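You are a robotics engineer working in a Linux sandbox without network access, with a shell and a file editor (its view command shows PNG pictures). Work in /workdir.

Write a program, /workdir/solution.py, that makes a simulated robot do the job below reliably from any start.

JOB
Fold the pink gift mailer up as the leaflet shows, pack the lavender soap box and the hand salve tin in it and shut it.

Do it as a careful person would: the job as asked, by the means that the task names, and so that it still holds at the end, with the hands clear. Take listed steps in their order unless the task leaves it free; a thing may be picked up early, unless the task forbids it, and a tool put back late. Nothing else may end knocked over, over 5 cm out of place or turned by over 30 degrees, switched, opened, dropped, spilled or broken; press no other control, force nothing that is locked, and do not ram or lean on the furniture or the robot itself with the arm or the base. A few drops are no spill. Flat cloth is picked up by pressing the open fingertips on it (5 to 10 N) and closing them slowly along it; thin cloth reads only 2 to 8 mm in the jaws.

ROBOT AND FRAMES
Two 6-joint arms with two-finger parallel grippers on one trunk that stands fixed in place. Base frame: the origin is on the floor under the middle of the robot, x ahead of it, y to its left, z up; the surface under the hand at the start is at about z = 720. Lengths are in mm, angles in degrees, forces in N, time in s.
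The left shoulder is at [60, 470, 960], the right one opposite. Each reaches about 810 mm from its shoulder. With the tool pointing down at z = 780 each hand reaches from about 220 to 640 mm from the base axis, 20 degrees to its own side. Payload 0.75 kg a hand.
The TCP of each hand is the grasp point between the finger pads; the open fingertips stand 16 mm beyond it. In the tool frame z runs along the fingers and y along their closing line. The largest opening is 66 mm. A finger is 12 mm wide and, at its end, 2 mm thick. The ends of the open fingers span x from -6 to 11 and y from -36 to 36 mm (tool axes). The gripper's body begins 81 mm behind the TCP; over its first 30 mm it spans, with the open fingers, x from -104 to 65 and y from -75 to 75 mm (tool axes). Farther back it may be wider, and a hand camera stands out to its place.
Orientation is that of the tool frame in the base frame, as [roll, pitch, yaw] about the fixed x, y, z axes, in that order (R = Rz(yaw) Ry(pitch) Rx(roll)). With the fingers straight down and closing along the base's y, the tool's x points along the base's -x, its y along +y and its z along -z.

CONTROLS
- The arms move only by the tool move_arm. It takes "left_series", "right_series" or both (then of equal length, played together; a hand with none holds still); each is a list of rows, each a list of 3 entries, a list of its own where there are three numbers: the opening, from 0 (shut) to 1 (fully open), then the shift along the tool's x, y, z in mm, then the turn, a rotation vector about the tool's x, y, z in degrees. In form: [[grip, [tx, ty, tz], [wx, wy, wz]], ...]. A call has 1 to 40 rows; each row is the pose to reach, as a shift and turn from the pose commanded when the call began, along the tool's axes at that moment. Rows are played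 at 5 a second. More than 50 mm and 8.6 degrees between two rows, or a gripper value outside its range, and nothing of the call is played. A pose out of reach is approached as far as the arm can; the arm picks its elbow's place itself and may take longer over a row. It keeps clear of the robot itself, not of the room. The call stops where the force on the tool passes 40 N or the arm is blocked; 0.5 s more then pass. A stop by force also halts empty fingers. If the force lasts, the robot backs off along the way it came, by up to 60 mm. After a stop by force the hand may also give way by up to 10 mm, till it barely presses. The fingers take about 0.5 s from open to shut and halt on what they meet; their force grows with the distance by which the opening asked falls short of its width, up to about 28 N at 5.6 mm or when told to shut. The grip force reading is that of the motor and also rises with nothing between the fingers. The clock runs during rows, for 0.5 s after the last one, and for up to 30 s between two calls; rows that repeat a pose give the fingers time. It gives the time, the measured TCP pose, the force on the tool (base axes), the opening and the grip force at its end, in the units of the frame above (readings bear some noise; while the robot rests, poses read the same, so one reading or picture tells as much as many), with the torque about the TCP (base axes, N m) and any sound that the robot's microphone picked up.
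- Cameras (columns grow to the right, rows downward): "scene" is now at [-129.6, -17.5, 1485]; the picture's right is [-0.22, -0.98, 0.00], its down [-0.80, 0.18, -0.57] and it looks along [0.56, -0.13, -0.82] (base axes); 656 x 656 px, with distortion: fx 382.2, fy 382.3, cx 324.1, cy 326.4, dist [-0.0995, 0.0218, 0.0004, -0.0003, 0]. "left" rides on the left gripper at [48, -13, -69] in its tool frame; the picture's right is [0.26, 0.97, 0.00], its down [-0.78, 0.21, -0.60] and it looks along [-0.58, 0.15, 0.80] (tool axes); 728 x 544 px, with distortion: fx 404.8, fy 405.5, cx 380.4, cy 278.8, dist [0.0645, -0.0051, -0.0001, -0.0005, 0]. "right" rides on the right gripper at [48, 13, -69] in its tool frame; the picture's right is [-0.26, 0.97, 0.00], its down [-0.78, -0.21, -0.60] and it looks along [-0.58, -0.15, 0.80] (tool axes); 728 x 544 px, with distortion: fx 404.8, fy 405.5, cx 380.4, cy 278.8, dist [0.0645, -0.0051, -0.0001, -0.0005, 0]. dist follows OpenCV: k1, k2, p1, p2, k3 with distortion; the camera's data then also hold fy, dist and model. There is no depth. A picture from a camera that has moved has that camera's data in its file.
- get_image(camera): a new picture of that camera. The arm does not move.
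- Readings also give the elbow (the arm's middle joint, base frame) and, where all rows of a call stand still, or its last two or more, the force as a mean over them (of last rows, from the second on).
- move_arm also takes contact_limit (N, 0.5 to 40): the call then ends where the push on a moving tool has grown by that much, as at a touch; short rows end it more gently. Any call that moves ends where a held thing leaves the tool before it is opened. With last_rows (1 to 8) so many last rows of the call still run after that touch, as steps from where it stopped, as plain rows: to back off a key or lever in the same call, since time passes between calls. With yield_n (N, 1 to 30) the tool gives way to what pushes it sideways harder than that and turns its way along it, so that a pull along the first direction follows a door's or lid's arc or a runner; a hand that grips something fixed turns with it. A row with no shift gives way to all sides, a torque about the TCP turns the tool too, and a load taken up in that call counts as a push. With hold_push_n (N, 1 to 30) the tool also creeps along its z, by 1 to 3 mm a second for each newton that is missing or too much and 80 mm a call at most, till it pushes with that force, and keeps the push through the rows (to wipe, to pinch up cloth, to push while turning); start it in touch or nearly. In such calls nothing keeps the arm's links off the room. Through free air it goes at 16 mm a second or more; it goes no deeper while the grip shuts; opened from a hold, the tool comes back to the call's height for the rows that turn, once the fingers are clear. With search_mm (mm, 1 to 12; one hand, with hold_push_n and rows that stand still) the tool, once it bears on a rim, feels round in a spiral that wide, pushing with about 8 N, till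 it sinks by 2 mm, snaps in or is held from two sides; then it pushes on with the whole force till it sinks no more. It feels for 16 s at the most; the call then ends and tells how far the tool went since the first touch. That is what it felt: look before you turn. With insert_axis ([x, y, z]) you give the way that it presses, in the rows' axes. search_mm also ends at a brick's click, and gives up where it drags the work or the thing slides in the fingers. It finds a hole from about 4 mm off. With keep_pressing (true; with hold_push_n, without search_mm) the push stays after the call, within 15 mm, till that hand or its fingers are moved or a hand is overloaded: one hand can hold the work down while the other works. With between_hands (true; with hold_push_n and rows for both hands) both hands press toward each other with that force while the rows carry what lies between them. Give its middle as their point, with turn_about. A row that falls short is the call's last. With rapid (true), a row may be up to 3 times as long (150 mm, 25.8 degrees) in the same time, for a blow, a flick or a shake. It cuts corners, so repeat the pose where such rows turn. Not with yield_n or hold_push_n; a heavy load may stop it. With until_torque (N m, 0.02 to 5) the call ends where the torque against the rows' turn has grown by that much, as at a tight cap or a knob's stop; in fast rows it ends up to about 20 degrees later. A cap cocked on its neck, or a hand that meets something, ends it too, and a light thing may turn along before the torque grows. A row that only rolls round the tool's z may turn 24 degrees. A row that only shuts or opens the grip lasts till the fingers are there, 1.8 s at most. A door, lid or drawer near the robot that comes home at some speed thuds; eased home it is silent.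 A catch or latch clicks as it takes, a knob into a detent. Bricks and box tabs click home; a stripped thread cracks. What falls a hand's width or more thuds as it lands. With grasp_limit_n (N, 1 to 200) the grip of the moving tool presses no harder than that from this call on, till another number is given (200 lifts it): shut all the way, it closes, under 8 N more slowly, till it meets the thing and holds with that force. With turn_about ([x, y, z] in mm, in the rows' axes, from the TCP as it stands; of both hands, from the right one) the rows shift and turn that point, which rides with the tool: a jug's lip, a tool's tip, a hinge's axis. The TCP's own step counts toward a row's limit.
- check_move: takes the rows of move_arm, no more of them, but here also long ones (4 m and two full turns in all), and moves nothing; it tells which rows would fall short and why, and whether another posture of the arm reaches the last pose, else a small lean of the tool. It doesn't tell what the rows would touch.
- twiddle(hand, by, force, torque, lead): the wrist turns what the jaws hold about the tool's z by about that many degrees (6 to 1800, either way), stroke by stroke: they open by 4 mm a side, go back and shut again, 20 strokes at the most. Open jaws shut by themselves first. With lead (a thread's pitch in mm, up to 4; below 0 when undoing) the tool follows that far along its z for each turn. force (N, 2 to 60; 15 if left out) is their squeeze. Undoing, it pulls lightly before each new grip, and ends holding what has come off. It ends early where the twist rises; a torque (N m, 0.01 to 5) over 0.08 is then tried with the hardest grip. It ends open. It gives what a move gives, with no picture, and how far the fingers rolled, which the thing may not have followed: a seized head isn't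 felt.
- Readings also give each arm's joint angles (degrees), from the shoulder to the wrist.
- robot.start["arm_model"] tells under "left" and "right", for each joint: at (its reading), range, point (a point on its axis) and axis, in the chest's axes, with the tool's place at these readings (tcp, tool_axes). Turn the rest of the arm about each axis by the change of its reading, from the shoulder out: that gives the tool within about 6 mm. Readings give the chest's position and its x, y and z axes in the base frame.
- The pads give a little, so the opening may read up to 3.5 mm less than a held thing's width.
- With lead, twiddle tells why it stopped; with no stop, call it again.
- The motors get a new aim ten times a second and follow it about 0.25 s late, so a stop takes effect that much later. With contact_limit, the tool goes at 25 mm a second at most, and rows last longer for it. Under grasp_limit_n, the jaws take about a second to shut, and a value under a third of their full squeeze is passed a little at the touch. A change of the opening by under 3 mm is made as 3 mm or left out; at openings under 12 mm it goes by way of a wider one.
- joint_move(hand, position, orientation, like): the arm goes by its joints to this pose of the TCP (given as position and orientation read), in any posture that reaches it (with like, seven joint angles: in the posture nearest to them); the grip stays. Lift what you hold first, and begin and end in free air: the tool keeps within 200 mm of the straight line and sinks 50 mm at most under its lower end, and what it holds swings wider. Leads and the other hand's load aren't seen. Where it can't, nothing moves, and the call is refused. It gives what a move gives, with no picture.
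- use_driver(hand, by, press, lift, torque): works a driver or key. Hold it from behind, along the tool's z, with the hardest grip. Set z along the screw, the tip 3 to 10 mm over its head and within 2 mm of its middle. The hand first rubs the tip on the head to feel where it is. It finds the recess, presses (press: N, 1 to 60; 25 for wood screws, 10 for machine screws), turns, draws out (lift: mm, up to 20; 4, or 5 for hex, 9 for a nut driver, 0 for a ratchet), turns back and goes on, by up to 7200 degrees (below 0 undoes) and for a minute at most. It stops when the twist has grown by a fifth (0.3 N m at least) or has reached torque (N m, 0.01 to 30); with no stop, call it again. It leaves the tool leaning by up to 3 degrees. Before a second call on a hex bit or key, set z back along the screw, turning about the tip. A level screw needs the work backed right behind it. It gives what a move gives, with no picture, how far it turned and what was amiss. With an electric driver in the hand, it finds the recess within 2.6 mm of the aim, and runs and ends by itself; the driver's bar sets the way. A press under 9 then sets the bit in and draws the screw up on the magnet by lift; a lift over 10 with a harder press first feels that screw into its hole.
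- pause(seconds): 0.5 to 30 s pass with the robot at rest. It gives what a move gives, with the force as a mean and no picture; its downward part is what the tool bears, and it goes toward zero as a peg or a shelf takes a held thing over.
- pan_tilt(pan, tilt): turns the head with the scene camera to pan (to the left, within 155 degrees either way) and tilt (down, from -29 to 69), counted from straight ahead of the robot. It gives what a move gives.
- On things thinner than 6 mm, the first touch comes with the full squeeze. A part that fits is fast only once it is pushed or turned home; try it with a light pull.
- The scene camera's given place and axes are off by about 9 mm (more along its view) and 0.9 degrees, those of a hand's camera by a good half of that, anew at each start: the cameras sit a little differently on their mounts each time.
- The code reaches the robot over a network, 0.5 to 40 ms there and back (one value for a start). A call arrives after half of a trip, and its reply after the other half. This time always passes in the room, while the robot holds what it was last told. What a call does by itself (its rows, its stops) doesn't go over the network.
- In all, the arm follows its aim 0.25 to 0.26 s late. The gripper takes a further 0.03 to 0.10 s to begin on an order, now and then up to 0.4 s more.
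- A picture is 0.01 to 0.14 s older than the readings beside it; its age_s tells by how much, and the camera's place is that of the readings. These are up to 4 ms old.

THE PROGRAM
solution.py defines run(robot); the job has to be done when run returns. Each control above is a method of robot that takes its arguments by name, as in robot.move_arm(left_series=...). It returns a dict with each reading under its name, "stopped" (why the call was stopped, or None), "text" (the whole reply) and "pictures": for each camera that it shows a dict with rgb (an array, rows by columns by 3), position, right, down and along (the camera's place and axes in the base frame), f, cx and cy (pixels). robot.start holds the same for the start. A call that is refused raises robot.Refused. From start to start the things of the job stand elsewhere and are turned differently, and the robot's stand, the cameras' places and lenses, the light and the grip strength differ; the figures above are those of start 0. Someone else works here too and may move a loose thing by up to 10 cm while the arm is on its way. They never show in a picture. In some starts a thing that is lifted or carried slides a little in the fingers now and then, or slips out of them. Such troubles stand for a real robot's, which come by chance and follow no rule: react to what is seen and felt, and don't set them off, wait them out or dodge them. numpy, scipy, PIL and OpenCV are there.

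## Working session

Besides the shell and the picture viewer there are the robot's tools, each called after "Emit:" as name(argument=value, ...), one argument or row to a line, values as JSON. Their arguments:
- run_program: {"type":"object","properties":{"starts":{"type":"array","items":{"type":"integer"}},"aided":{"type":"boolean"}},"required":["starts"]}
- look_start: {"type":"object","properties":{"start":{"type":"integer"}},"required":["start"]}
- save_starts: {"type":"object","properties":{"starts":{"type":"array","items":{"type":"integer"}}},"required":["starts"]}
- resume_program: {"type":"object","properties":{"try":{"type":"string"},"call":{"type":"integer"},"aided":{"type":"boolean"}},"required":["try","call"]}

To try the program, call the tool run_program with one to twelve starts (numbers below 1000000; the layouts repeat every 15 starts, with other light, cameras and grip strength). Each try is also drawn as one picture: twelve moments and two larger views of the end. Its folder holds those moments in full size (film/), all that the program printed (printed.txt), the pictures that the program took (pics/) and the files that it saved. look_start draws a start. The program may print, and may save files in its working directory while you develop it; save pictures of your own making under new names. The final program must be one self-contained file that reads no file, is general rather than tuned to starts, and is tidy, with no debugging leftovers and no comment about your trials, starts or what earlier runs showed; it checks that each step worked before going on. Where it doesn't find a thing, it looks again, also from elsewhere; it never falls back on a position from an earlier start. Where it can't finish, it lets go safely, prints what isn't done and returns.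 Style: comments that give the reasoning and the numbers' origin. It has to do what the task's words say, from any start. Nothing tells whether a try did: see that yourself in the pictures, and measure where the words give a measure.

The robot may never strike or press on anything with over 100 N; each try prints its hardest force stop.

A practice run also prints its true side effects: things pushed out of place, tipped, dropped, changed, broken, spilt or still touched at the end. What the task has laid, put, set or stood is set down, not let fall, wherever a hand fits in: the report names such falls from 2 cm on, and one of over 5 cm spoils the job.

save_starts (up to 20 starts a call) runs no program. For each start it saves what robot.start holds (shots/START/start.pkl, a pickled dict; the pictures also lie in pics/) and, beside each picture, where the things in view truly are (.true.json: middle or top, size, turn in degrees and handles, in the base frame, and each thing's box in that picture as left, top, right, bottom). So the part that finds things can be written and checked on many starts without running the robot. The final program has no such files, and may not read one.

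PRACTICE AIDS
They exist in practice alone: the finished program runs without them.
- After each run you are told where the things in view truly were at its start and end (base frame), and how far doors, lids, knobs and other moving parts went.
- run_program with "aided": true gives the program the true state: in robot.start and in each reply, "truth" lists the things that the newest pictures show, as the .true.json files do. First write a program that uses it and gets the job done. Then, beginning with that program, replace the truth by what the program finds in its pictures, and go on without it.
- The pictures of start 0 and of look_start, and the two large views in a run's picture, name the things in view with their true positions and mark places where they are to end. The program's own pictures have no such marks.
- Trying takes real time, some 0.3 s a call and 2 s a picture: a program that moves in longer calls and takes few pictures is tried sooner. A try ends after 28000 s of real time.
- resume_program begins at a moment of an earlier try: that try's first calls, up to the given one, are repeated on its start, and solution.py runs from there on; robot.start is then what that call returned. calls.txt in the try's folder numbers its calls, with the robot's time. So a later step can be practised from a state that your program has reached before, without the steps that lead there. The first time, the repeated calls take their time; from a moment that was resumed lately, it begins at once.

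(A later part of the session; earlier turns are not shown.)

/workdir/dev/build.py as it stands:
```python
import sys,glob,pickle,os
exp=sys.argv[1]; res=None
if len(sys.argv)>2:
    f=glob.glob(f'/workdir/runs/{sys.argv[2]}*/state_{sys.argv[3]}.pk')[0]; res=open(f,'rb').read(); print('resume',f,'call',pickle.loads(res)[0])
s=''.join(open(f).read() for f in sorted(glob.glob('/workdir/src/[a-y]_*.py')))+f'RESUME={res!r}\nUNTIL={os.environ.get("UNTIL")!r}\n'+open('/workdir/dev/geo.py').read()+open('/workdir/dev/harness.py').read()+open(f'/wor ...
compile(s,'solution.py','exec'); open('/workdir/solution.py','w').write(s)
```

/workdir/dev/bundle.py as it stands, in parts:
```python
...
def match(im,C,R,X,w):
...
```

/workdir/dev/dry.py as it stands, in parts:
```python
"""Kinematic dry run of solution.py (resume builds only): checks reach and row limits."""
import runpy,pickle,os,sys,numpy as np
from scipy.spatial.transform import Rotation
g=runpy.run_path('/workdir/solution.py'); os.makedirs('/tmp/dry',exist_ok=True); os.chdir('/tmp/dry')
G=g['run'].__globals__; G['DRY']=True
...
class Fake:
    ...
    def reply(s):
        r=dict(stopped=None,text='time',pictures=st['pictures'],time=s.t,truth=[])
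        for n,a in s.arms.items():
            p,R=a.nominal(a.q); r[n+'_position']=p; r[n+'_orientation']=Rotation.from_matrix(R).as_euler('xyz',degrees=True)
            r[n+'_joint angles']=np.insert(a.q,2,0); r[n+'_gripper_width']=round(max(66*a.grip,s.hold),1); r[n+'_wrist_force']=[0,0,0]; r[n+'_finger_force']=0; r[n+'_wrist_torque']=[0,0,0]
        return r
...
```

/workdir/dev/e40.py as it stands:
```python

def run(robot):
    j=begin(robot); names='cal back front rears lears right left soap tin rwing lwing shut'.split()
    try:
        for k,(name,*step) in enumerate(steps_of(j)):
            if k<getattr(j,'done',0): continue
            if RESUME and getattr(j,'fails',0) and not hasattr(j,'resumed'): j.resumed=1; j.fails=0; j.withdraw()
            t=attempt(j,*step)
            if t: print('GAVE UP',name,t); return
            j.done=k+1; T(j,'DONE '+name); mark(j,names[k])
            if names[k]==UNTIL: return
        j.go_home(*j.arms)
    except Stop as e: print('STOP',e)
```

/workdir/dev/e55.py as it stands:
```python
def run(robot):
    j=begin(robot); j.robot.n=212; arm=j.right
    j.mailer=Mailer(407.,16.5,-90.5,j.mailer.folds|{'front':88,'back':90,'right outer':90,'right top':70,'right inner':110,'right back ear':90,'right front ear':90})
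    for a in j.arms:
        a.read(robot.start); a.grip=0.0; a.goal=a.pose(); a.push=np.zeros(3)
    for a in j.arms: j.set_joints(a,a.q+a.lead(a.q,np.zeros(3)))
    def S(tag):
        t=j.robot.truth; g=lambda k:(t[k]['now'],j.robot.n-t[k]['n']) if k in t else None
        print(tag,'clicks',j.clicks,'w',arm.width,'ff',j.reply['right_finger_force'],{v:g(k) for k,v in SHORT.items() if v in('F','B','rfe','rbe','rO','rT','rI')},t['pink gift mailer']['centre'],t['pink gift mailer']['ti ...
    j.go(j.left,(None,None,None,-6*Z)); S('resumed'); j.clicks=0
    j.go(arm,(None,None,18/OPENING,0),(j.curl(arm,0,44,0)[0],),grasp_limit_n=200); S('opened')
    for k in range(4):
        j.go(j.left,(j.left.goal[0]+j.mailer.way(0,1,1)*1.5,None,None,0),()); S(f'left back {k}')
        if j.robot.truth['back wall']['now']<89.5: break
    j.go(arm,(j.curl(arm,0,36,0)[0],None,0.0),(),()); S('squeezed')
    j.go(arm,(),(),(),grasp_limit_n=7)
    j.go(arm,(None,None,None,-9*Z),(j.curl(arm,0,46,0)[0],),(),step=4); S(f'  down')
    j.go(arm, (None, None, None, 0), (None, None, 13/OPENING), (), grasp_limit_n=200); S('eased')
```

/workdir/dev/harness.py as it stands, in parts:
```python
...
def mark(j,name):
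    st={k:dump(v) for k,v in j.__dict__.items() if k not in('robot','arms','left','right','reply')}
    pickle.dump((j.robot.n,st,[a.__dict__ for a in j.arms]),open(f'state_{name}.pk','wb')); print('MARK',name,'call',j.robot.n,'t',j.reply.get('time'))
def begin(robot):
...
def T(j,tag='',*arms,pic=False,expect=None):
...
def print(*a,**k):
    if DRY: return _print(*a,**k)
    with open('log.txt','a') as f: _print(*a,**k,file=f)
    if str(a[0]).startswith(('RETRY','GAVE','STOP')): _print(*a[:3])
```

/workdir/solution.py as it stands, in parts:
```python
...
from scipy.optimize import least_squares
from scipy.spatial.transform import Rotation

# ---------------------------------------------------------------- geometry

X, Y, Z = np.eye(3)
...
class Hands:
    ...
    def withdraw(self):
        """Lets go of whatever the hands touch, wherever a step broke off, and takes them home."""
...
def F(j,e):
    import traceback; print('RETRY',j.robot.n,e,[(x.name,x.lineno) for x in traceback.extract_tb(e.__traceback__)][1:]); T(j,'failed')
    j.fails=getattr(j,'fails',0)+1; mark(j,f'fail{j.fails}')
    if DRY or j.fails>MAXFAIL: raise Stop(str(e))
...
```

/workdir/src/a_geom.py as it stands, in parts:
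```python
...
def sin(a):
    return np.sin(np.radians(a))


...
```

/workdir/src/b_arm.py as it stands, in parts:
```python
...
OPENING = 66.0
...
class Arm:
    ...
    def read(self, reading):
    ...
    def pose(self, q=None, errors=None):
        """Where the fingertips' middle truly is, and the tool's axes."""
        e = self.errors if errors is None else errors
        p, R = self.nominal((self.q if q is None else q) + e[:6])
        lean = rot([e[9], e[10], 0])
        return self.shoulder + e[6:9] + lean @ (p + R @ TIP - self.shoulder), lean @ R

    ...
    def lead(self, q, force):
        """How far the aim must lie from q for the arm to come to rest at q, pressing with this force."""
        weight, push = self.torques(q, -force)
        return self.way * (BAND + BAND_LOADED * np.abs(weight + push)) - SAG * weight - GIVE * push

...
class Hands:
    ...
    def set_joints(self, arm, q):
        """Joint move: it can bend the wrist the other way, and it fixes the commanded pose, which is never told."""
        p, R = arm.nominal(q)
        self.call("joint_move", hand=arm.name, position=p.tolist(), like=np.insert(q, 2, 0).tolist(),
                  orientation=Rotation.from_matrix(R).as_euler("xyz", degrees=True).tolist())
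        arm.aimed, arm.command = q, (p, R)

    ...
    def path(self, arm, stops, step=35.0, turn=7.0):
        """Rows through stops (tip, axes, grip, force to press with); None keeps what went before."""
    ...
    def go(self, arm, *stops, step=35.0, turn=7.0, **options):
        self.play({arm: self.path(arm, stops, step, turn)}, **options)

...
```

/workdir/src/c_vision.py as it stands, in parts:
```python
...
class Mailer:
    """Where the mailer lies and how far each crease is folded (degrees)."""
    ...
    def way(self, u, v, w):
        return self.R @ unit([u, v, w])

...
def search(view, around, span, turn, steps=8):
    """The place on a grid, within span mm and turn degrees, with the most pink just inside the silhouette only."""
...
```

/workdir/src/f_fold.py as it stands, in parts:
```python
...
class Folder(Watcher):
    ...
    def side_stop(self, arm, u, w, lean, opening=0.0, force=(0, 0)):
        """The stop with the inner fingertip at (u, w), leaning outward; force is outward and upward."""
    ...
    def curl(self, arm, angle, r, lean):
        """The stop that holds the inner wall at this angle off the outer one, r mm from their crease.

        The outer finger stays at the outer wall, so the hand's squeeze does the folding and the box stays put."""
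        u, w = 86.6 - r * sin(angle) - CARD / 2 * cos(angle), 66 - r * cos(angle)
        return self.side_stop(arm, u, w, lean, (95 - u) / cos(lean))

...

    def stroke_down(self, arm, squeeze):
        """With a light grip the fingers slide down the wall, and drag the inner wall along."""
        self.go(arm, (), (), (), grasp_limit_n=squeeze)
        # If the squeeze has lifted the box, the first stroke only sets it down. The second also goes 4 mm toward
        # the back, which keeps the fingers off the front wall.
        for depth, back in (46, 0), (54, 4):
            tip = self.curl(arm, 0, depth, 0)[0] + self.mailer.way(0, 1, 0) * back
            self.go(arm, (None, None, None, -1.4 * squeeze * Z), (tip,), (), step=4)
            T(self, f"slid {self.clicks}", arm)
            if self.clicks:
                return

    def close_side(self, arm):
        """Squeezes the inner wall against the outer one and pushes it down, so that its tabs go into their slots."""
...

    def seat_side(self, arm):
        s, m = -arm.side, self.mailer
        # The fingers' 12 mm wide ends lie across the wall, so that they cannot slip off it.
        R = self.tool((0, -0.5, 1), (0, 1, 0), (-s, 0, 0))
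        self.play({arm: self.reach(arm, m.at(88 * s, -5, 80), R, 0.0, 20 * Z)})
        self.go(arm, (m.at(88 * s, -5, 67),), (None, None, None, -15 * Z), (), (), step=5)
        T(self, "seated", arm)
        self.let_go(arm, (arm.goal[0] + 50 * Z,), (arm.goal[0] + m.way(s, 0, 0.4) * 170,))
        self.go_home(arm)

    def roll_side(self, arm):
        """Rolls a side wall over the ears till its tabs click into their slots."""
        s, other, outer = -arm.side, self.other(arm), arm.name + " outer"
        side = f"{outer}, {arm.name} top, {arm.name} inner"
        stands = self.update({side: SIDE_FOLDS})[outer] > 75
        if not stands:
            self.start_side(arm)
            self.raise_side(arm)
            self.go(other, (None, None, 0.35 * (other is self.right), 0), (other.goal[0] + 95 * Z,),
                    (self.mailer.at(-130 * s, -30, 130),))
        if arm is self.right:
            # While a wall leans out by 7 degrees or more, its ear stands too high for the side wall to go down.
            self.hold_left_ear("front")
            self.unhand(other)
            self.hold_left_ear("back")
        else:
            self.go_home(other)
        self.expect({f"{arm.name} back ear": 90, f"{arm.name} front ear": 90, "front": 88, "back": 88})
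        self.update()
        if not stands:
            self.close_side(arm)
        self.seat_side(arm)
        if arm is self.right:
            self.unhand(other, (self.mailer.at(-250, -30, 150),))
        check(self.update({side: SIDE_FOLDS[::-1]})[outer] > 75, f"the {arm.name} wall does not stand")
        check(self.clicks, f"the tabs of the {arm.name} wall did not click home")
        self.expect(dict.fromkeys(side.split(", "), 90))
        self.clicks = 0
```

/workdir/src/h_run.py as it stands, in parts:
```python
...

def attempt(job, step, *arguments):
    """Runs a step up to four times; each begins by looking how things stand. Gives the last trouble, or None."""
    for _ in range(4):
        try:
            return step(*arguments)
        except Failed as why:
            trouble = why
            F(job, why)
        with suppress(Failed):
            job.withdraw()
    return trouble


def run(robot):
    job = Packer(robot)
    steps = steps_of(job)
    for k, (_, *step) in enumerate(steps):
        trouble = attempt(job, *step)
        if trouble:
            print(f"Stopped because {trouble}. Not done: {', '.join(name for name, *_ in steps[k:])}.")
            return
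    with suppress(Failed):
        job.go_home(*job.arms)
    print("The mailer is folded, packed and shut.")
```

```bash
cd /workdir && python3 - <<'E'
import glob,re
for f in sorted(glob.glob('runs/0[89]*/log.txt')):
    B=F=None; out=[]
    for l in open(f):
        m=re.search(r' B=(\d+)',l); B=m[1] if m else B
        m=re.search(r' F=(\d+)',l); F=m[1] if m else F
        t=re.match(r'\[\d+\] (ear held|ridge|curl 22|squeezed|slid|seated)',l)
        if t and not any(o.startswith('sea') for o in out):
            ms=re.search(r'l miss (\[.*?\]) F (\[.*?\])',l)
            out.append(f"{t[1][:3]} {F}/{B}"+(f" {ms[1]}{ms[2]}" if ms and len(out)==1 else ''))
    if out: print(f[5:16],' '.join(out))
E
sed -n 45,62p runs/098_start29/log.txt | grep see
```

```text
080_start0/ ear 92/74 ear 92/86 [-5 5 0][-1 3 10] cur 91/86 squ 91/86 sli 91/86 sea 91/86
080_start4/ ear 92/73 ear 91/86 [-4 4 -1][-0 3 5] cur 91/86 squ 91/86 sli 91/86 sea 89/86
080_start6/ ear 92/73 ear 92/88 [-4 3 -0][0 4 9] cur 91/88 squ 91/88 sli 91/88 sea 91/88
084_start4/ ear 92/79 ear 90/92 [-1 11 12][-1 1 7] cur 90/92 squ 90/92 sli 90/92 sea 90/92
085_start4/ ear 92/78 ear 90/92 [-6 7 1][-1 5 7] rid 90/92 cur 90/92 squ 90/90 sli 90/90 sea 90/90
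086_start4/ sli 90/90 sli 90/90 sli 90/90
087_start4/ ear 92/78 ear 90/92 [-7 5 -1][-3 0 10] cur 92/92 squ 92/92 squ 92/92 squ 92/92 squ 92/90
088_start4/ ear 92/75 ear 90/91 [-3 3 -1][-1 2 7] cur 90/91 squ 90/91 sli 90/91 sea 90/90
089_start4/ ear 92/74 ear 91/89 [-6 4 -2][1 3 6] cur 91/89 squ 91/89 sli 91/89 sea 91/89
090_start4/ cur 91/92 squ 91/92 squ 91/92 squ 91/92 squ 91/92
091_start4/ ear 92/78 ear 90/92 [-3 3 -1][-1 2 7] rid 90/92 cur 90/90 squ 90/90 sli 90/90 sea 91/90
092_start0/ ear 92/75 ear 92/89 [-3 3 0][-3 0 11] rid 91/89 cur 91/89 squ 91/89 squ 91/89 sli 91/89 sea 91/89
092_start1/ ear 92/75 ear 92/87 [-5 4 -1][-3 2 10] rid 92/87 cur 91/87 squ 91/87 sli 91/87 sea 91/87
092_start4/ ear 92/75 ear 91/90 [-3 1 -0][-3 0 8] rid 91/90 cur 91/90 squ 91/90 sli 91/90 sea 91/90
092_start6/ ear 92/75 ear 91/88 [-4 2 0][-0 3 6] rid 91/88 cur 91/88 squ 91/88 sli 91/88 sea 91/88
095_start1/ ear 92/74 ear 92/87 [-5 4 -1][-0 1 7] rid 92/87 cur 91/87 squ 91/87 sli 91/87 sea 91/87
095_start2/ ear 82/75 ear 82/75 [-5 -5 -6][-2 -2 0] ear 82/75 ear 81/75
095_start4/ ear 92/75 ear 92/90 [-4 4 -1][0 2 7] rid 91/90 cur 91/90 squ 91/90 sli 91/90 sea 91/90
095_start5/ ear 92/75 ear 91/88 [-4 6 -0][-1 4 8] rid 91/88 cur 91/88 squ 91/88 sli 91/88 sea 91/88
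095_start6/ ear 92/74 ear 92/90 [-3 4 -1][-3 -0 9] rid 92/90 cur 91/90 squ 91/90 sli 91/90 sea 91/90
095_start7/ ear 92/74 ear 91/88 [-4 3 0][-1 2 7] rid 91/88 cur 91/88 squ 91/88 sli 91/88 sea 91/88
098_start2/ ear 92/75 ear 92/87 [-3 3 0][-3 0 9] rid 91/87 cur 91/87 squ 91/91 sli 91/91 sea 91/91
098_start23 ear 92/74 ear 92/87 [-5 4 -1][-1 2 7] rid 92/87 cur 91/86 squ 91/86 sli 91/86 sea 91/86
098_start24 ear 92/74 ear 92/86 [-5 4 -0][-2 1 9] rid 92/86 cur 91/86 squ 91/86 sli 91/86 sea 91/86
098_start25 ear 92/72 ear 92/85 [-6 4 -1][-2 2 9] rid 92/85 cur 91/85 squ 91/85 sli 91/85 sea 91/85
098_start26 ear 92/74 ear 91/91 [-3 3 0][-1 3 6] rid 91/91 cur 91/91 squ 91/91 sli 91/91 sea 91/91
098_start27 ear 89/74 ear 89/87 [-4 3 -0][-1 2 8] rid 89/87 cur 89/87 squ 89/87 sli 89/87 sea 89/87
098_start28 ear 92/75 ear 90/88 [-4 5 -0][-0 3 9] rid 90/88 cur 90/88 squ 90/88 sli 89/88 sea 89/88
098_start29 ear 92/75 ear 92/90 [-5 3 -0][-1 3 7] rid 92/90 cur 91/91 squ 91/91 sli 91/91 sea 90/92
099_start29 ear 92/74 ear 92/89 [-5 3 -1][0 3 8] rid 92/89 cur 91/89 squ 91/89 sli 91/89 sea 91/89
   see [406.5  14.7 -90.1] 0.88 {'back': 76, 'left back ear': 84, 'front': 83, 'left front ear': 85} err [-0.  -0.1 -0.3]
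   see [406.5  14.5 -90.1] 0.89 {'back': 76, 'right outer': 0, 'right top': 0, 'right inner': 0} err [-0.  -0.3 -0.2]
   see [406.8  14.8 -90.1] 0.87 {'back': 76} err [ 0.4 -0.1 -0.2]
   see [405.5  14.6 -90.1] 0.88 {'back': 75} err [ 0.1 -0.3 -0.1]
   see [407.   16.5 -90.5] 0.90 {'back': 90} err [0.2 0.7 0.1]
```

```bash
cd /workdir && python3 - <<'E'
import sys; sys.path.insert(0,'dev'); from ed import sub
s=open('src/f_fold.py').read()
a=s.index("    def stroke_down("); b=s.index("    def seat_side(")
new='''    def curl_side(self, arm):
        """Folds the top down and curls the inner wall into the box, till its tabs come near the floor."""
        name = arm.name
        # With the ears out of the way the top folds right down; 20 N are enough for a stiff one.
        self.go(arm, self.side_stop(arm, 81, 70, 62, 30, (0, -6)), self.side_stop(arm, 81, 66, 62, 30, (-3, -20)), (), step=4)
        T(self, "ridge", arm)
        self.go(arm, self.side_stop(arm, 78, 66, 56, 31),
                *[self.curl(arm, *g) for g in ((55, 30, 36), (45, 40, 22), (32, 48, 9), (22, 50, 3))], step=5, turn=5)
        T(self, "curl 22", arm, expect={f"{name} outer": 90, f"{name} inner": 83, f"{name} top": 75})
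        mark(self, "curl" + name)

    def ease_back_wall(self, angle):
        """Lets the back wall lean out by an angle; the left hand holds its ear 37 mm from it."""
        self.go(self.left, (self.left.pose()[0] + 37 * sin(angle) * Z, None, None, 0), ())
        T(self, "eased", self.left)

    def lock_side(self, arm):
        """Squeezes the inner wall against the outer one and pushes it down, so that its tabs go into their slots."""
        # The side wall's top rises while the tabs cross the floor. A back wall that is drawn in past 91 degrees
        # would get under its end then, and keep it from coming down again.
        if arm is self.right and self.mailer.folds["back"] > 88.5:
            self.ease_back_wall(self.mailer.folds["back"] - 87.5)
        self.go(arm, *[self.curl(arm, *g) for g in ((14, 46, 0), (7, 42, 0), (0, 38, 0))], step=3)
        self.clicks = 0
        # Once let go, a wall whose tabs are out comes back worse creased, so the fingers stay till the tabs click.
        for k, squeeze in enumerate((7, 7, 10, 5, 7)):
            if k:
                # The fingers shut again while they rise, which lifts the tabs off the floor.
                self.go(arm, (None, None, 22 / OPENING, 0), (self.curl(arm, 0, 43, 0)[0],), grasp_limit_n=200)
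            self.go(arm, (self.curl(arm, 0, 35 if k else 38, 0)[0], None, 0.0), (), ())
            T(self, "squeezed", arm, expect={f"{arm.name} outer": 90, f"{arm.name} inner": 110, f"{arm.name} top": 70})
            # Outer wall, ear and inner wall read 8 or 9 mm; more means that the tabs drag on the floor.
            if arm.width > 11:
                continue
            # With a light grip the fingers slide down the wall, and drag the inner wall along.
            self.go(arm, (), (), (), grasp_limit_n=squeeze)
            self.go(arm, (None, None, None, -1.4 * squeeze * Z), (self.curl(arm, 0, 46, 0)[0],), (), step=4)
            T(self, f"slid {self.clicks} ff {self.reply[arm.name + '_finger_force']}", arm)
            if self.clicks:
                break
            if arm is self.right and k < 3:
                self.ease_back_wall(3)
        # Should the wall spring open again, only wide open fingers let go of it without lifting the box.
        self.go(arm, (None, None, None, 0), (None, None, 1.0), (), (arm.goal[0] + self.mailer.way(-arm.side, 0, 4) * 80,),
                grasp_limit_n=200)

'''
s=s[:a]+new+s[b:]
s=s.replace("            self.close_side(arm)\n","            self.curl_side(arm)\n            self.lock_side(arm)\n")
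open('src/f_fold.py','w').write(s)
E
cat > dev/e56.py <<'E'
def run(robot):
    j=begin(robot); j.robot.n=208; arm=j.right
    j.mailer=Mailer(407.,16.5,-90.5,j.mailer.folds|{'front':88,'back':BACK,'right outer':90,'right top':70,'right inner':110,'right back ear':90,'right front ear':90})
    for a in j.arms:
        a.read(robot.start); a.grip=0.0; a.goal=a.pose(); a.push=np.zeros(3)
    c=j.curl(arm,22,50,3); arm.grip=c[2]
    for a in j.arms: j.set_joints(a,a.q+a.lead(a.q,np.zeros(3)))
    j.go(j.left,(j.left.goal[0]+j.mailer.way(5,-3,0),None,None,-6*Z)); j.go(arm,c); T(j,'resumed',arm,j.left)
    j.lock_side(arm); j.seat_side(arm); T(j,f'end {j.clicks}')
BACK=88
E
python3 dev/build.py e56 098_start29 lears
```

```text
resume /workdir/runs/098_start29/state_lears.pk call 164
```

Emit:
resume_program(
  try="runs/098_start29",
  call=208,
  aided=true,
)

```text
start 29: the program ran to its end; ended at 498 s after 17 calls; force stops 0; side effects: gift mailer left back ear is still touched; picture: runs/104_start29/film.png
truly, at the start (base frame, mm): pink gift mailer middle [345.0, -11.0, 721.0], turned -117.0 degrees; lavender soap box middle [314.0, -383.0, 733.0], turned -86.0 degrees; pink gift mailer inside top [349.0, -12.0, 723.0], turned -117.0 degrees; hand salve tin middle [407.0, -383.0, 732.0], turned -90.0 degrees; pink gift mailer front wall middle [265.0, 31.0, 721.0], turned to 0.0 degrees (shut 90.0, open 0.0); pink gift mailer right outer wall middle [288.0, -122.0, 721.0], turned to -0.0 degrees (shut 90.0, open 0.0); pink gift mailer right wall top middle [272.0, -153.0, 721.0], turned to 0.0 degrees (shut 90.0, open 0.0); pink gift mailer back wall middle [426.0, -52.0, 721.0], turned to -0.0 degrees (shut 90.0, open 0.0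); pink gift mailer right back ear middle [371.0, -155.0, 721.0], turned to 0.0 degrees (shut 90.0, open 0.0); pink gift mailer right inner wall middle [256.0, -183.0, 721.0], turned to 0.0 degrees (shut 90.0, open 0.0); pink gift mailer left front ear middle [319.0, 134.0, 721.0], turned to -0.0 degrees (shut 90.0, open 0.0); pink gift mailer left outer wall middle [402.0, 101.0, 721.0], turned to -0.0 degrees (shut 90.0, open 0.0); bamboo gift tray middle [359.0, -383.0, 725.0], turned -90.0 degrees; pink gift mailer left back ear middle [478.0, 52.0, 721.0], turned to 0.0 degrees (shut 90.0, open 0.0); pink gift mailer left wall top middle [418.0, 132.0, 721.0], turned to 0.0 degrees (shut 90.0, open 0.0); pink gift mailer lid middle [505.0, -93.0, 721.0], turned to -0.0 degrees (shut 90.0, open 0.0)
truly, at the end (base frame, mm): pink gift mailer middle [407.0, 11.0, 722.0], turned -90.0 degrees; lavender soap box middle [314.0, -383.0, 733.0], turned -86.0 degrees; pink gift mailer inside top [411.0, 11.0, 723.0], turned -90.0 degrees; hand salve tin middle [407.0, -383.0, 732.0], turned -90.0 degrees; pink gift mailer left back ear middle [440.0, 111.0, 751.0], turned to 69.8 degrees (shut 90.0, open 0.0); pink gift mailer left outer wall middle [406.0, 136.0, 722.0], turned to 0.8 degrees (shut 90.0, open 0.0); pink gift mailer left wall top middle [406.0, 171.0, 722.0], turned to 0.4 degrees (shut 90.0, open 0.0); pink gift mailer left lid wing middle [463.0, 117.0, 843.0], turned to 0.0 degrees (shut 90.0, open 0.0); pink gift mailer left inner wall middle [406.0, 205.0, 723.0], turned to 0.4 degrees (shut 90.0, open 0.0); pink gift mailer back wall middle [465.0, 12.0, 753.0], turned to 91.2 degrees (shut 90.0, open 0.0); pink gift mailer front wall middle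 [348.0, 11.0, 753.0], turned to 90.6 degrees (shut 90.0, open 0.0); pink gift mailer lid middle [463.0, 12.0, 842.0], turned to -0.1 degrees (shut 90.0, open 0.0); pink gift mailer right inner wall middle [407.0, -75.0, 755.0], turned to 94.2 degrees (shut 90.0, open 0.0); pink gift mailer tuck flap middle [462.0, 12.0, 927.0], turned to -0.0 degrees (shut 90.0, open 0.0); pink gift mailer right wall top middle [407.0, -79.0, 785.0], turned to 85.1 degrees (shut 90.0, open 0.0); pink gift mailer right outer wall middle [407.0, -82.0, 754.0], turned to 89.6 degrees (shut 90.0, open 0.0)
truly, parts that move: pink gift mailer front wall turns from 90 (shut) to 0 (open) degrees: 0 at the start, 0 to 92.3 on the way, 90.6 at the end; pink gift mailer right outer wall turns from 90 (shut) to 0 (open) degrees: -0 at the start, -0 to 90.5 on the way, 89.6 at the end; pink gift mailer right wall top turns from 90 (shut) to 0 (open) degrees: 0 at the start, -1 to 97.7 on the way, 85.1 at the end; pink gift mailer back wall turns from 90 (shut) to 0 (open) degrees: -0 at the start, -0 to 91.2 on the way, 91.2 at the end; pink gift mailer right back ear turns from 90 (shut) to 0 (open) degrees: 0 at the start, 0 to 98.7 on the way, 89.9 at the end; pink gift mailer right inner wall turns from 90 (shut) to 0 (open) degrees: 0 at the start, 0 to 111.2 on the way, 94.2 at the end; pink gift mailer left front ear turns from 90 (shut) to 0 (open) degrees: -0 at the start, -0 to 90.7 on the way, 84 at the end; pink gift mailer left outer wall turns from 90 (shut) to 0 (open) degrees: -0 at the start, -0 to 3.3 on the way, 0.8 at the end
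```

```bash
cd /workdir && cat runs/104_start29/log.txt | cut -c1-200
```

```text
[212] resumed: B=91 rfe=90 rbe=90 lfe=86 lbe=71 rO=89 rT=97 rI=60 | off [-1.1 1.1] 1.5 | r miss [-1 0 2] F [-4 1 -1] w 28 f-/right outer:-0 f+/right inner:0 | l miss [-2 1 -0] F [0 0 4] w 3 f+/left ba
[214] squeezed: lbe=69 rT=77 rI=93 lO=3 | off [ 3. -0.8] 1.6 tilt 3 z 727.0 | r miss [-3 -0 3] F [-3 1 -1] w 16 f-/right back ear:1 f-/right outer:-2 f-/right top:-2
[216] squeezed: lfe=84 rO=90 rT=69 rI=111 lO=1 | off [ 3.4 -1.8] 1.6 tilt 1 z 724.0 | r miss [ 2 -2 -3] F [-3 2 -4] w 8 f-/right outer:-2 f-/right top:-1 f+/right inner:1
   MSG 218 heard: click, click
[218] slid 2 ff 7.2: rT=80 rI=100 | off [ 2. -2.5] 1.2 | r miss [ 1 -2 -2] F [ 3 -2 11] w 9 f-/right outer:-1 f-/right top:0 f+/right inner:1
[221] seated: rT=85 rI=94 | off [ 1.7 -2.2] 1.2 | r miss [ 1 0 -1] F [-1 3 13] w 0 f+/right outer:-0 f-/right outer:-1 f+/right top:-1 f-/right top:-1 f+/right inner:-1 f-/right inner:-1
[225] end 2: F=91 | off [ 1.6 -1.9] 1.3
```

```bash
cd /workdir && python3 - <<'E'
s=open('dev/e56.py').read()
s=s.replace("j.robot.n=208","j.robot.n=212").replace("c=j.curl(arm,22,50,3); arm.grip=c[2]","c=()").replace("j.go(arm,c);","j.go(arm,(),grasp_limit_n=200);")
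open('dev/e56.py','w').write(s)
E
python3 dev/build.py e56 098_start29 lears
```

```text
resume /workdir/runs/098_start29/state_lears.pk call 164
```

Emit:
resume_program(
  try="runs/098_start29",
  call=212,
  aided=true,
)

```text
start 29: the program ran to its end; ended at 516 s after 25 calls; force stops 0; side effects: gift mailer left back ear is still touched; picture: runs/105_start29/film.png
truly, at the start (base frame, mm): pink gift mailer middle [345.0, -11.0, 721.0], turned -117.0 degrees; lavender soap box middle [314.0, -383.0, 733.0], turned -86.0 degrees; pink gift mailer inside top [349.0, -12.0, 723.0], turned -117.0 degrees; hand salve tin middle [407.0, -383.0, 732.0], turned -90.0 degrees; pink gift mailer front wall middle [265.0, 31.0, 721.0], turned to 0.0 degrees (shut 90.0, open 0.0); pink gift mailer right outer wall middle [288.0, -122.0, 721.0], turned to -0.0 degrees (shut 90.0, open 0.0); pink gift mailer right wall top middle [272.0, -153.0, 721.0], turned to 0.0 degrees (shut 90.0, open 0.0); pink gift mailer back wall middle [426.0, -52.0, 721.0], turned to -0.0 degrees (shut 90.0, open 0.0); pink gift mailer right back ear middle [371.0, -155.0, 721.0], turned to 0.0 degrees (shut 90.0, open 0.0); pink gift mailer right inner wall middle [256.0, -183.0, 721.0], turned to 0.0 degrees (shut 90.0, open 0.0); pink gift mailer left front ear middle [319.0, 134.0, 721.0], turned to -0.0 degrees (shut 90.0, open 0.0); pink gift mailer left outer wall middle [402.0, 101.0, 721.0], turned to -0.0 degrees (shut 90.0, open 0.0); bamboo gift tray middle [359.0, -383.0, 725.0], turned -90.0 degrees; pink gift mailer left back ear middle [478.0, 52.0, 721.0], turned to 0.0 degrees (shut 90.0, open 0.0); pink gift mailer left wall top middle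 [418.0, 132.0, 721.0], turned to 0.0 degrees (shut 90.0, open 0.0); pink gift mailer lid middle [505.0, -93.0, 721.0], turned to -0.0 degrees (shut 90.0, open 0.0)
truly, at the end (base frame, mm): pink gift mailer middle [406.0, 13.0, 725.0], turned -89.0 degrees; lavender soap box middle [314.0, -383.0, 733.0], turned -86.0 degrees; pink gift mailer inside top [410.0, 13.0, 726.0], turned -89.0 degrees; hand salve tin middle [407.0, -383.0, 732.0], turned -90.0 degrees; pink gift mailer left back ear middle [439.0, 112.0, 759.0], turned to 69.1 degrees (shut 90.0, open 0.0); pink gift mailer left outer wall middle [403.0, 138.0, 729.0], turned to 0.6 degrees (shut 90.0, open 0.0); pink gift mailer left front ear middle [371.0, 104.0, 758.0], turned to 83.8 degrees (shut 90.0, open 0.0); pink gift mailer left wall top middle [403.0, 173.0, 730.0], turned to 0.4 degrees (shut 90.0, open 0.0); pink gift mailer left lid wing middle [467.0, 116.0, 849.0], turned to 0.0 degrees (shut 90.0, open 0.0); pink gift mailer left inner wall middle [402.0, 207.0, 732.0], turned to 0.4 degrees (shut 90.0, open 0.0); pink gift mailer back wall middle [466.0, 13.0, 756.0], turned to 88.0 degrees (shut 90.0, open 0.0); pink gift mailer front wall middle [347.0, 11.0, 756.0], turned to 90.0 degrees (shut 90.0, open 0.0); pink gift mailer lid middle [469.0, 10.0, 845.0], turned to -0.2 degrees (shut 90.0, open 0.0); pink gift mailer right inner wall middle [407.0, -74.0, 754.0], turned to 94.7 degrees (shut 90.0, open 0.0); pink gift mailer tuck flap middle [472.0, 8.0, 930.0], turned to -0.0 degrees (shut 90.0, open 0.0); pink gift mailer right wall top middle [407.0, -79.0, 785.0], turned to 84.6 degrees (shut 90.0, open 0.0)
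truly, parts that move: pink gift mailer front wall turns from 90 (shut) to 0 (open) degrees: 0 at the start, 0 to 90 on the way, 90 at the end; pink gift mailer right outer wall turns from 90 (shut) to 0 (open) degrees: -0 at the start, -0 to 90.4 on the way, 89.6 at the end; pink gift mailer right wall top turns from 90 (shut) to 0 (open) degrees: 0 at the start, 0 to 84.6 on the way, 84.6 at the end; pink gift mailer back wall turns from 90 (shut) to 0 (open) degrees: -0 at the start, -0 to 91.3 on the way, 88 at the end; pink gift mailer right back ear turns from 90 (shut) to 0 (open) degrees: 0 at the start, 0 to 0 on the way, 0 at the end; pink gift mailer right inner wall turns from 90 (shut) to 0 (open) degrees: 0 at the start, 0 to 111.4 on the way, 94.7 at the end; pink gift mailer left front ear turns from 90 (shut) to 0 (open) degrees: -0 at the start, -0 to 86.9 on the way, 83.8 at the end; pink gift mailer left outer wall turns from 90 (shut) to 0 (open) degrees: -0 at the start, -0 to 2.1 on the way, 0.6 at the end
```

```bash
cd /workdir && cat runs/105_start29/log.txt | cut -c1-150
```

```text
[216] resumed: B=91 rfe=90 lfe=84 lbe=69 rO=90 rT=70 rI=110 | off [ 3.1 -3.1] 1.1 | r miss [-0 0 0] F [-5 2 -2] w 8 f-/right back ear:-5 f-/right oute
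[218] squeezed: lfe=87 lbe=70 lO=2 | off [ 2.1 -3.1] 1.1 tilt 2 z 725.0 | r miss [ 1 -3 -2] F [-4 1 -4] w 8 f-/right back ear:-3 f-/right outer:-2 f-/
[220] slid 0 ff 8.2: lfe=85 lO=1 | off [ 2. -4.6] 0.7 | r miss [ 1 -3 -2] F [ 3 -3 11] w 9 f-/right back ear:-6 f-/right outer:-1 f+/right inner:0
[221] eased: lfe=84 lbe=69 | off [ 1.8 -4.9] 0.9 | l miss [-1 -0 -0] F [ 3 2 -0] w 3 f+/left back ear:0 f-/left back ear:-0 f-/left front ear:-0
[223] squeezed: F=90 rI=111 | off [ 3. -0.8] 2.1 tilt 2 z 728.0 | r miss [ 2 -2 -4] F [-4 1 -4] w 8 f-/right back ear:-1 f-/right outer:-2 f-/right to
[225] slid 0 ff 8.5: rT=77 rI=103 | off [ 2. -2.6] 1.8 tilt 1 z 723.0 | r miss [ 2 -4 -3] F [ 4 -5 11] w 9 f-/right back ear:-4 f-/right outer:-0 f-/r
[226] eased: | off [ 1.7 -2.8] 2.1 tilt 1 z 724.0 | l miss [-1 -1 -1] F [ 2 2 -1] w 3 f+/left back ear:-0 f-/left back ear:0
[228] squeezed: B=89 lbe=67 | off [ 3. -3.8] 1.6 tilt 0 z 728.0 | r miss [ 2 -3 -2] F [-2 -0 -3] w 8 f-/right back ear:-3 f-/right outer:-1 f-/right t
   MSG 230 heard: click, click
[230] slid 2 ff 10.3: B=88 rT=80 rI=101 | off [ 2.5 -5.9] 1.5 tilt 2 z 724.0 | r miss [ 2 -4 -3] F [ 3 -3 13] w 9 f-/right back ear:-5 f-/right outer:
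[233] seated: lbe=69 rT=84 rI=96 | off [ 0.3 -4.1] 1.8 tilt 2 z 724.0 | r miss [ 1 0 -1] F [-1 3 14] w 0 f+/right outer:0 f-/right outer:-0 f+/right t
[237] end 2: rI=95 | off [ 0.1 -2.9] 2.0 tilt 2 z 725.0
```

```bash
cd /workdir && python3 - <<'E'
import sys; sys.path.insert(0,'dev'); from ed import sub
sub('f_fold.py',"if arm is self.right and k < 3:","if arm is self.right and k < 2:")
E
sed -n 110,380p src/c_vision.py; python3 -c "import pyflakes" ; python3 -c "import pycodestyle"
```

```text
}
PANELS = {
    "floor": (None, (0, 0), X, [(-93.2, -59.1), (93.2, -59.1), (93.2, 59.1), (-93.2, 59.1)]),
    "front": ("floor", (0, -59.1), -X, [(-89.75, -121.9), (-11, -121.9), (-7.5, -114), (0, -111), (7.5, -114),
                                        (11, -121.9), (89.75, -121.9), (89.75, -59.1), (-89.75, -59.1)]),
    "back": ("floor", (0, 59.1), X, [(-89.75, 59.1), (89.75, 59.1), (89.75, 122.1), (-89.75, 122.1)]),
    "lid": ("back", (0, 122.1), X, [(-81.7, 122.1), (81.7, 122.1), (81.7, 236.6), (-81.7, 236.6)]),
    "tuck": ("lid", (0, 236.6), X, [(-77.5, 236.6), (77.5, 236.6), (77.5, 276.5), (71.4, 287.6), (60.1, 293.8),
                                    (-60.1, 293.8), (-71.4, 287.6), (-77.5, 276.5)]),
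}
for _side, _s in (("right", 1), ("left", -1)):
    for _name, (_parent, _at, _axis, _outline) in HALF.items():
        PANELS[f"{_side} {_name}"] = (f"{_side} {_parent}" if _parent in HALF else _parent, (_s * _at[0], 0),
                                      _s * _axis, [(_s * u, v) for u, v in _outline[::_s]])
CREASES = list(PANELS)[1:]


def die_map():
    """The number of the panel at each half millimetre of a 600 mm square round the floor's middle, or -1."""
    cells = np.full((1201, 1201), -1, np.int16)
    for k, (_, _, _, outline) in enumerate(PANELS.values()):
        cv2.fillPoly(cells, [np.int32(np.round(2 * np.array(outline) + 600))], k)
    return cells


def panel_edges(spacing=3.5):
    """Points along the panels' edges: panel, place, direction along the edge and out of the panel."""
    out = []
    for k, (_, _, _, outline) in enumerate(PANELS.values()):
        for a, b in zip(outline, outline[1:] + outline[:1]):
            a, d = vec(*a, 0), vec(*b, 0) - vec(*a, 0)
            count = int(np.linalg.norm(d) / spacing)
            points = [a + d * (i + 1) / (count + 1) for i in range(count)]
            # The tabs on the inner walls' ends are left out of the outline.
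            out += [(k, p, unit(d), np.cross(unit(d), Z)) for p in points if abs(p[0]) < 224 or not 17 < abs(p[1]) < 45]
    return [np.array(column) for column in zip(*out)]


DIE = die_map()
EDGE_PANEL, EDGE_AT, EDGE_ALONG, EDGE_OUT = panel_edges()


class Mailer:
    """Where the mailer lies and how far each crease is folded (degrees)."""

    def __init__(self, x, y, yaw, folds=None):
        self.x, self.y, self.yaw = self.place = vec(x, y, yaw)
        self.folds = dict.fromkeys(CREASES, 0.0) | (folds or {})
        self.R = rot(yaw * Z)
        self.frames = {"floor": (self.R, self.at(0, 0))}

    def at(self, u, v, w=0.0):
        return vec(self.x, self.y, TABLE) + self.R @ vec(u, v, w)

    def way(self, u, v, w):
        return self.R @ unit([u, v, w])

    def frame(self, panel):
        """Turn and shift that take a panel's points from the die line to where they are now."""
        if panel not in self.frames:
            parent, (u, v), axis, _ = PANELS[panel]
            R, t = self.frame(parent)
            turn, pivot = rot(self.folds[panel] * axis), vec(u, v, CARD / 2)
            self.frames[panel] = R @ turn, t + R @ (pivot - turn @ pivot)
        return self.frames[panel]

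    def on(self, panel, u, v, w=0.0):
        R, t = self.frame(panel)
        return t + R @ vec(u, v, w)

    def folded(self, folds):
        return Mailer(*self.place, self.folds | folds)

    def moved(self, place):
        return Mailer(*place, self.folds)

    def plane(self, panel):
        """The innermost panel that lies about in one plane with this one."""
        return self.plane(PANELS[panel][0]) if abs(self.folds.get(panel, 90)) < 35 else panel

    def shown(self, view, pixels):
        """The number of the panel that each pixel should show, or -1."""
        rays = view.rays(pixels)
        nearest, panel = np.full(len(rays), np.inf), np.full(len(rays), -1)
        for k, name in enumerate(PANELS):
            R, t = self.frame(name)
            eye, d = R.T @ (view.pose[0] - t), rays @ R
            far = (CARD * (eye[2] > 0) - eye[2]) / (d[:, 2] + 1e-12)
            cell = np.clip(2 * (eye[:2] + far[:, None] * d[:, :2]) + 600.5, 0, 1200).astype(int)
            hit = (far > 0) & (far < nearest) & (DIE[cell[:, 1], cell[:, 0]] == k)
            nearest[hit], panel[hit] = far[hit], k
        return panel

    def edges(self, view, which=slice(None)):
        """Points on the edges of the panels' faces that look at the camera, with their two directions."""
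        R, t = (np.array(column)[EDGE_PANEL[which]] for column in zip(*map(self.frame, PANELS)))
        at, along, out = (np.einsum("nij,nj->ni", R, a[which]) for a in (EDGE_AT, EDGE_ALONG, EDGE_OUT))
        inner_face = ((view.pose[0] - t) * R[:, :, 2]).sum(1, keepdims=True) > 0
        return t + at + inner_face * CARD * R[:, :, 2], along, out

    def silhouette(self, view):
        """Which edge points have card on one side and none on the other, as the camera sees them."""
        at, n = view.across(*self.edges(view))
        inside, near, beyond = (self.shown(view, at + k * n) >= 0 for k in (-1.5, 1, 3))
        return np.nonzero(inside & ~near & ~beyond)[0]


def search(view, around, span, turn, steps=8):
    """The place on a grid, within span mm and turn degrees, with the most pink just inside the silhouette only."""
    shifts = np.linspace(-span, span, 2 * steps + 1)
    grid = np.array([(dx, dy, 0) for dx in shifts for dy in shifts])
    margin = max(4.0, span / steps)
    best = -np.inf, None
    for angle in np.linspace(-turn, turn, 2 * int(np.ceil(2.5 * turn / margin)) + 1):
        m = around.moved(around.place + angle * Z)
        points, _, outward = m.edges(view, m.silhouette(view)[::3])
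        scores = 0
        for sign in (1, -1):
            pixels = view.project(points - sign * margin * outward + grid[:, None])
            free = 1 - view.sample(view.hidden, pixels, outside=1)
            scores = scores + sign * ((view.sample(view.pink, pixels) - 0.5) * free).sum(-1)
        if scores.max() > best[0]:
            best = scores.max(), m.moved(m.place + grid[scores.argmax()])
    return best[1]


def fit_camera(view, mailer, reaches):
    """Moves the view's camera till the flat blank's outline fits; gives the count of edge points that agree."""
    points, along, outward = mailer.edges(view, mailer.silhouette(view))
    for reach in reaches:
        seen, found, edge, n = view.find_edges(points, along, outward, reach)
        if found.sum() < 40:
            return 0
        C, R = view.pose

        def misses(x):
            pixels = view.project(points[found], (C + x[:3], rot(x[3:]) @ R))
            return np.r_[((pixels - edge[found]) * n[found]).sum(1), 0.02 * x[:3], 0.1 * x[3:]]

        fit = least_squares(misses, np.zeros(6), loss="cauchy", f_scale=reach / 4)
        view.pose = C + fit.x[:3], rot(fit.x[3:]) @ R
    good = (np.abs(fit.fun[:-6]) < 0.7).sum()
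    return good if good > 0.6 * seen.sum() else 0


def carry_camera(view, seeming, mailer):
    """Moves the view's camera so that what seemed to lie at one place lies at the other."""
    turn = mailer.R @ seeming.R.T
    view.pose = mailer.at(0, 0) + turn @ (view.pose[0] - seeming.at(0, 0)), turn @ view.pose[1]


def locate_camera(view, mailer):
    """A hand camera's true pose in the mailer's frame, from a picture of the flat blank, or None.

    Before calibration, the errors of the arm and of the scene camera add up to 80 mm and 14 degrees."""
    told, best = view.pose, (100, None)
    for span, turn in (0, 0), (40, 7), (80, 14):
        view.pose = told
        if span:
            carry_camera(view, search(view, mailer, span, turn, 10), mailer)
        good = fit_camera(view, mailer, (14, 12, 10, 8, 5, 3, 3))
        if good > best[0]:
            best = good, (mailer.R.T @ (view.pose[0] - mailer.at(0, 0)), mailer.R.T @ view.pose[1])
    return best[1]


def fit_mailer(view, guess, free):
    """Fits the place, and the folds named in free (with their likely errors), to the silhouette.

    Gives the mailer and the share of the silhouette in view that agrees with it."""
    def unpack(x):
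        return Mailer(*x[:3], guess.folds | dict(zip(free, x[3:])))

    start = x = np.r_[guess.place, [guess.folds[name] for name in free]]
    sizes = np.r_[20, 20, 10, list(free.values())]
    for reach in (4, 3, 2, 2):
        which = unpack(x).silhouette(view)
        seen, found, edge, n = view.find_edges(*unpack(x).edges(view, which), reach)
        if found.sum() < 40:
            return guess, 0.0

        def misses(x):
            return ((view.project(unpack(x).edges(view, which[found])[0]) - edge[found]) * n[found]).sum(1)

        # Two steps of Gauss and Newton, in which points count the less the farther they miss.
        slopes = np.column_stack([(misses(x + step) - misses(x)) * 10 for step in 0.1 * np.eye(len(x))])
        for _ in range(2):
            miss = misses(x)
            weighted = slopes.T / (1 + (miss / (reach / 4)) ** 2)
            x = x - np.linalg.solve(weighted @ slopes + np.diag(sizes**-2.0), weighted @ miss + (x - start) / sizes**2)
    return unpack(x), (np.abs(misses(x)) < 0.8).sum() / seen.sum()


def likeliest(view, mailer, choices):
    """The mailer with that choice of folds which the picture bears out best: pink just where there is card,
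    each plane evenly lit, and a line or a step along the cut edges of the outermost panel in doubt."""
    mailers, doubted = [mailer.folded(folds) for folds in choices], list(choices[0])[-1]
    own, (_, crease, axis, _) = list(PANELS).index(doubted), PANELS[doubted]
    cut = (EDGE_PANEL == own) & (np.abs(np.cross(EDGE_AT - vec(*crease, 0), axis)[:, 2]) > 8)
    corners = np.concatenate([view.project(m.edges(view)[0]) for m in mailers])
    low, high = np.clip([corners.min(0) - 5, corners.max(0) + 5], 0, view.pink.shape[::-1]).astype(int)
    pixels = np.mgrid[low[0]:high[0], low[1]:high[1]].reshape(2, -1).T
    pixels = pixels[(view.hidden[pixels[:, 1], pixels[:, 0]] == 0) & (pixels.sum(1) % 2 == 0)]
    brightness = np.log(view.light)
    contrast = cv2.morphologyEx(brightness, cv2.MORPH_GRADIENT, np.ones((3, 3)))
    pink, light = view.pink[pixels[:, 1], pixels[:, 0]] > 0, brightness[pixels[:, 1], pixels[:, 0]]

    def misfit(mailer):
        panel = mailer.shown(view, pixels)
        planes = np.array([mailer.plane(name) for name in PANELS])[panel]
        shades = [light[pink & (panel >= 0) & (planes == name)] for name in PANELS]
        # Upright card is a quarter darker than flat card; a pixel that far off counts almost as a wrong colour.
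        uneven = sum(np.minimum(3 * np.abs(a - np.median(a)), 0.7).sum() for a in shades if len(a))
        at, n = view.across(*mailer.edges(view, cut))
        in_view = (mailer.shown(view, at - 0.3 * n) == own) & (view.sample(view.hidden, at, outside=1) == 0)
        # Across three pixels the light changes by 5 % at most on plain card, and by over 15 % at a cut edge.
        plain = np.clip(1 - view.sample(contrast, at[in_view], 1) / 0.08, -1, 1).sum()
        return (pink != (panel >= 0)).sum() + uneven + 3 * plain

    return min(mailers, key=misfit)


def find_blank(view):
    """Rough place of the flat blank anywhere in a picture."""
    rows, columns = np.nonzero(cv2.morphologyEx(view.pink, cv2.MORPH_OPEN, np.ones((7, 7))))
    spots = view.on_plane(np.column_stack([columns, rows])[::20], TABLE + CARD) if len(rows) else np.zeros((0, 3))
    spots = spots[np.linalg.norm(spots[:, :2], axis=1) < 800]
    if len(spots) < 100:
        return None
    return search(view, search(view, Mailer(*np.median(spots[:, :2], axis=0), 0.0), 140, 180, 12), 12, 5)


# ---------------------------------------------------------------- the gifts

Gift = namedtuple("Gift", "name colour length width height slot")
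# Slot is the place along u in the mailer: 7 mm stay between the two, and 20 to the wings.
SOAP = Gift("lavender soap box", "purple", 75, 50, 19, -27)
TIN = Gift("hand salve tin", "green", 49, 49, 17, 29.5)
# The tray's floor, the mailer's and the table all lie within 3 mm of this height.
FOOT = TABLE + 3


def find_gift(view, gift):
    """The middle of a gift's foot and the direction of its long side (degrees), or None."""
    mask = getattr(view, gift.colour)
    pixels = np.argwhere(mask)[:, ::-1]
    if len(pixels) < 15:
        return None
    spots = view.on_plane(pixels, FOOT + gift.height)[:, :2]
    reachable = (np.abs(spots - (400, 0)) < (260, 560)).all(1)
    if reachable.sum() < 15:
        return None
    # The gift is where most of its colour lies within a circle of its own length.
    seeds = spots[reachable][::1 + reachable.sum() // 100]
    near = np.linalg.norm(spots - seeds[:, None], axis=2) < gift.length * 1.15
    hull = cv2.convexHull(np.int32(pixels[near[near.sum(1).argmax()]]))
    inside = cv2.fillConvexPoly(np.zeros_like(mask), hull, 1)
    # The white label lies in the middle of the top, so it tells the place from any side.
    _, parts, sizes, _ = cv2.connectedComponentsWithStats(cv2.erode(inside & (1 - mask), np.ones((3, 3))))
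    largest = sizes[1:, cv2.CC_STAT_AREA].argmax() + 1 if len(sizes) > 1 else None
    labelled = largest is not None and sizes[largest, cv2.CC_STAT_AREA] > 0.12 * inside.sum()

    def rectangle(pixels, height):
        middle, (a, b), angle = cv2.minAreaRect(np.float32(view.on_plane(pixels, FOOT + height)[:, :2]))
        return vec(*middle, FOOT), angle if a > b else angle + 90, vec(max(a, b), min(a, b))

    middle, angle, size = rectangle(hull[:, 0], gift.height / 2)
    # Its sides, seen aslant, make it look up to 25 mm larger.
    if not (np.abs(size - (gift.length + 8, gift.width + 8)) < 20).all():
        return None
    return rectangle(np.argwhere(parts == largest)[:, ::-1], gift.height)[:2] if labelled else (middle, angle)Traceback (most recent call last):
  File "<string>", line 1, in <module>
    import pyflakes
ModuleNotFoundError: No module named 'pyflakes'
Traceback (most recent call last):
  File "<string>", line 1, in <module>
    import pycodestyle
ModuleNotFoundError: No module named 'pycodestyle'
```

```bash
cd /workdir && python3 - <<'E'
import sys; sys.path.insert(0,'dev'); from ed import sub
sub('h_run.py','''def attempt(job, step, *arguments):
    """Runs a step up to four times; each begins by looking how things stand. Gives the last trouble, or None."""
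    for _ in range(4):
        try:
            return step(*arguments)
        except Failed as why:
            trouble = why
            F(job, why)
        with suppress(Failed):
            job.withdraw()
    return trouble
''','''def attempt(job, name, step, *arguments):
    """Runs a step up to four times; each begins by looking how things stand. Tells whether it got done."""
    for _ in range(4):
        try:
            step(*arguments)
            return True
        # A fit to a picture with too little in it ends in one of the latter two.
        except (Failed, ValueError, cv2.error) as why:
            print(f"Trouble with {name} at {job.reply['time']:.0f} s: {why}.")
            F(job, why)
        with suppress(Failed):
            job.withdraw()
    return False
''')
sub('h_run.py','''    for k, (_, *step) in enumerate(steps):
        trouble = attempt(job, *step)
        if trouble:
            print(f"Stopped because {trouble}. Not done: {', '.join(name for name, *_ in steps[k:])}.")
            return
''','''    for k, step in enumerate(steps):
        if not attempt(job, *step):
            print(f"Not done: {', '.join(name for name, *_ in steps[k:])}.")
            return
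''')
s=open('dev/e40.py').read().replace("t=attempt(j,*step)\n            if t: print('GAVE UP',name,t); return","if not attempt(j,name,*step): print('GAVE UP',name); return")
open('dev/e40.py','w').write(s)
sub('f_fold.py','''        name = arm.name
        # With the ears out''','''        # With the ears out''')
sub('f_fold.py','''expect={f"{name} outer": 90, f"{name} inner": 83, f"{name} top": 75})
        mark(self, "curl" + name)''','''expect={f"{arm.name} outer": 90, f"{arm.name} inner": 83, f"{arm.name} top": 75})
        mark(self, "curl" + arm.name)''')
E
cat > dev/head.txt <<'E'
"""Folds the pink gift mailer as its leaflet shows, packs the soap box and the salve tin in it, and shuts it.

The arms' readings are off by millimetres and degrees, so both arms and the scene camera are first calibrated
on the flat blank. From then on a hinged model of the mailer is fitted to the pictures before and after each
step, and all moves are planned on that model. Lengths are in mm, angles in degrees, forces in N.
"""
E
cat > dev/final.py <<'E'
import glob,re,ast,builtins
s=open('/workdir/dev/head.txt').read()+''.join(open(f).read() for f in sorted(glob.glob('/workdir/src/[a-y]_*.py')))
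s='\n'.join(l for l in s.split('\n') if not re.match(r'\s*(T|D|F|mark)\(',l))
s=re.sub(r'\n+(# -{20,})',r'\n\n\n\1',s).rstrip('\n')+'\n'
s=s.replace('Rotation\n\n\n# ---','Rotation\n\n# ---')
tree=ast.parse(s); compile(s,'solution.py','exec')
loads={n.id for n in ast.walk(tree) if isinstance(n,ast.Name) and isinstance(n.ctx,ast.Load)}|{n.attr for n in ast.walk(tree) if isinstance(n,ast.Attribute) and isinstance(n.ctx,ast.Load)}
defs={n.id for n in ast.walk(tree) if isinstance(n,ast.Name) and isinstance(n.ctx,ast.Store)}|{n.name for n in ast.walk(tree) if isinstance(n,(ast.FunctionDef,ast.ClassDef))}|{n.arg for n in ast.walk(tree) if isinstance(n,ast.arg)}|{a.asname or a.name for n in ast.walk(tree) if isinstance(n,(ast.Import,ast.ImportFrom)) for a in n.names}|{n.name for n in ast.walk(tree) if isinstance(n,ast.ExceptHandler)}
print('undefined',{n.id for n in ast.walk(tree) if isinstance(n,ast.Name)}-defs-set(dir(builtins)))
print('unused',defs-loads)
for f in ast.walk(tree):
    if isinstance(f,ast.FunctionDef):
        st={n.id for n in ast.walk(f) if isinstance(n,ast.Name) and isinstance(n.ctx,ast.Store)}|{a.arg for a in f.args.args}; ld={n.id for n in ast.walk(f) if isinstance(n,ast.Name) and isinstance(n.ctx,ast.Load)}
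        if st-ld-{'_','self'}: print('unused in',f.name,st-ld)
print('lines',s.count('\n'),'longest',max(map(len,s.split('\n'))),'over 120:',sum(len(l)>120 for l in s.split('\n')), 'truth' in s)
open('/workdir/solution.py','w').write(s)
E
python3 dev/final.py
```

```text
undefined set()
unused {'_', '__init__', 'run'}
lines 1702 longest 133 over 120: 16 False
```

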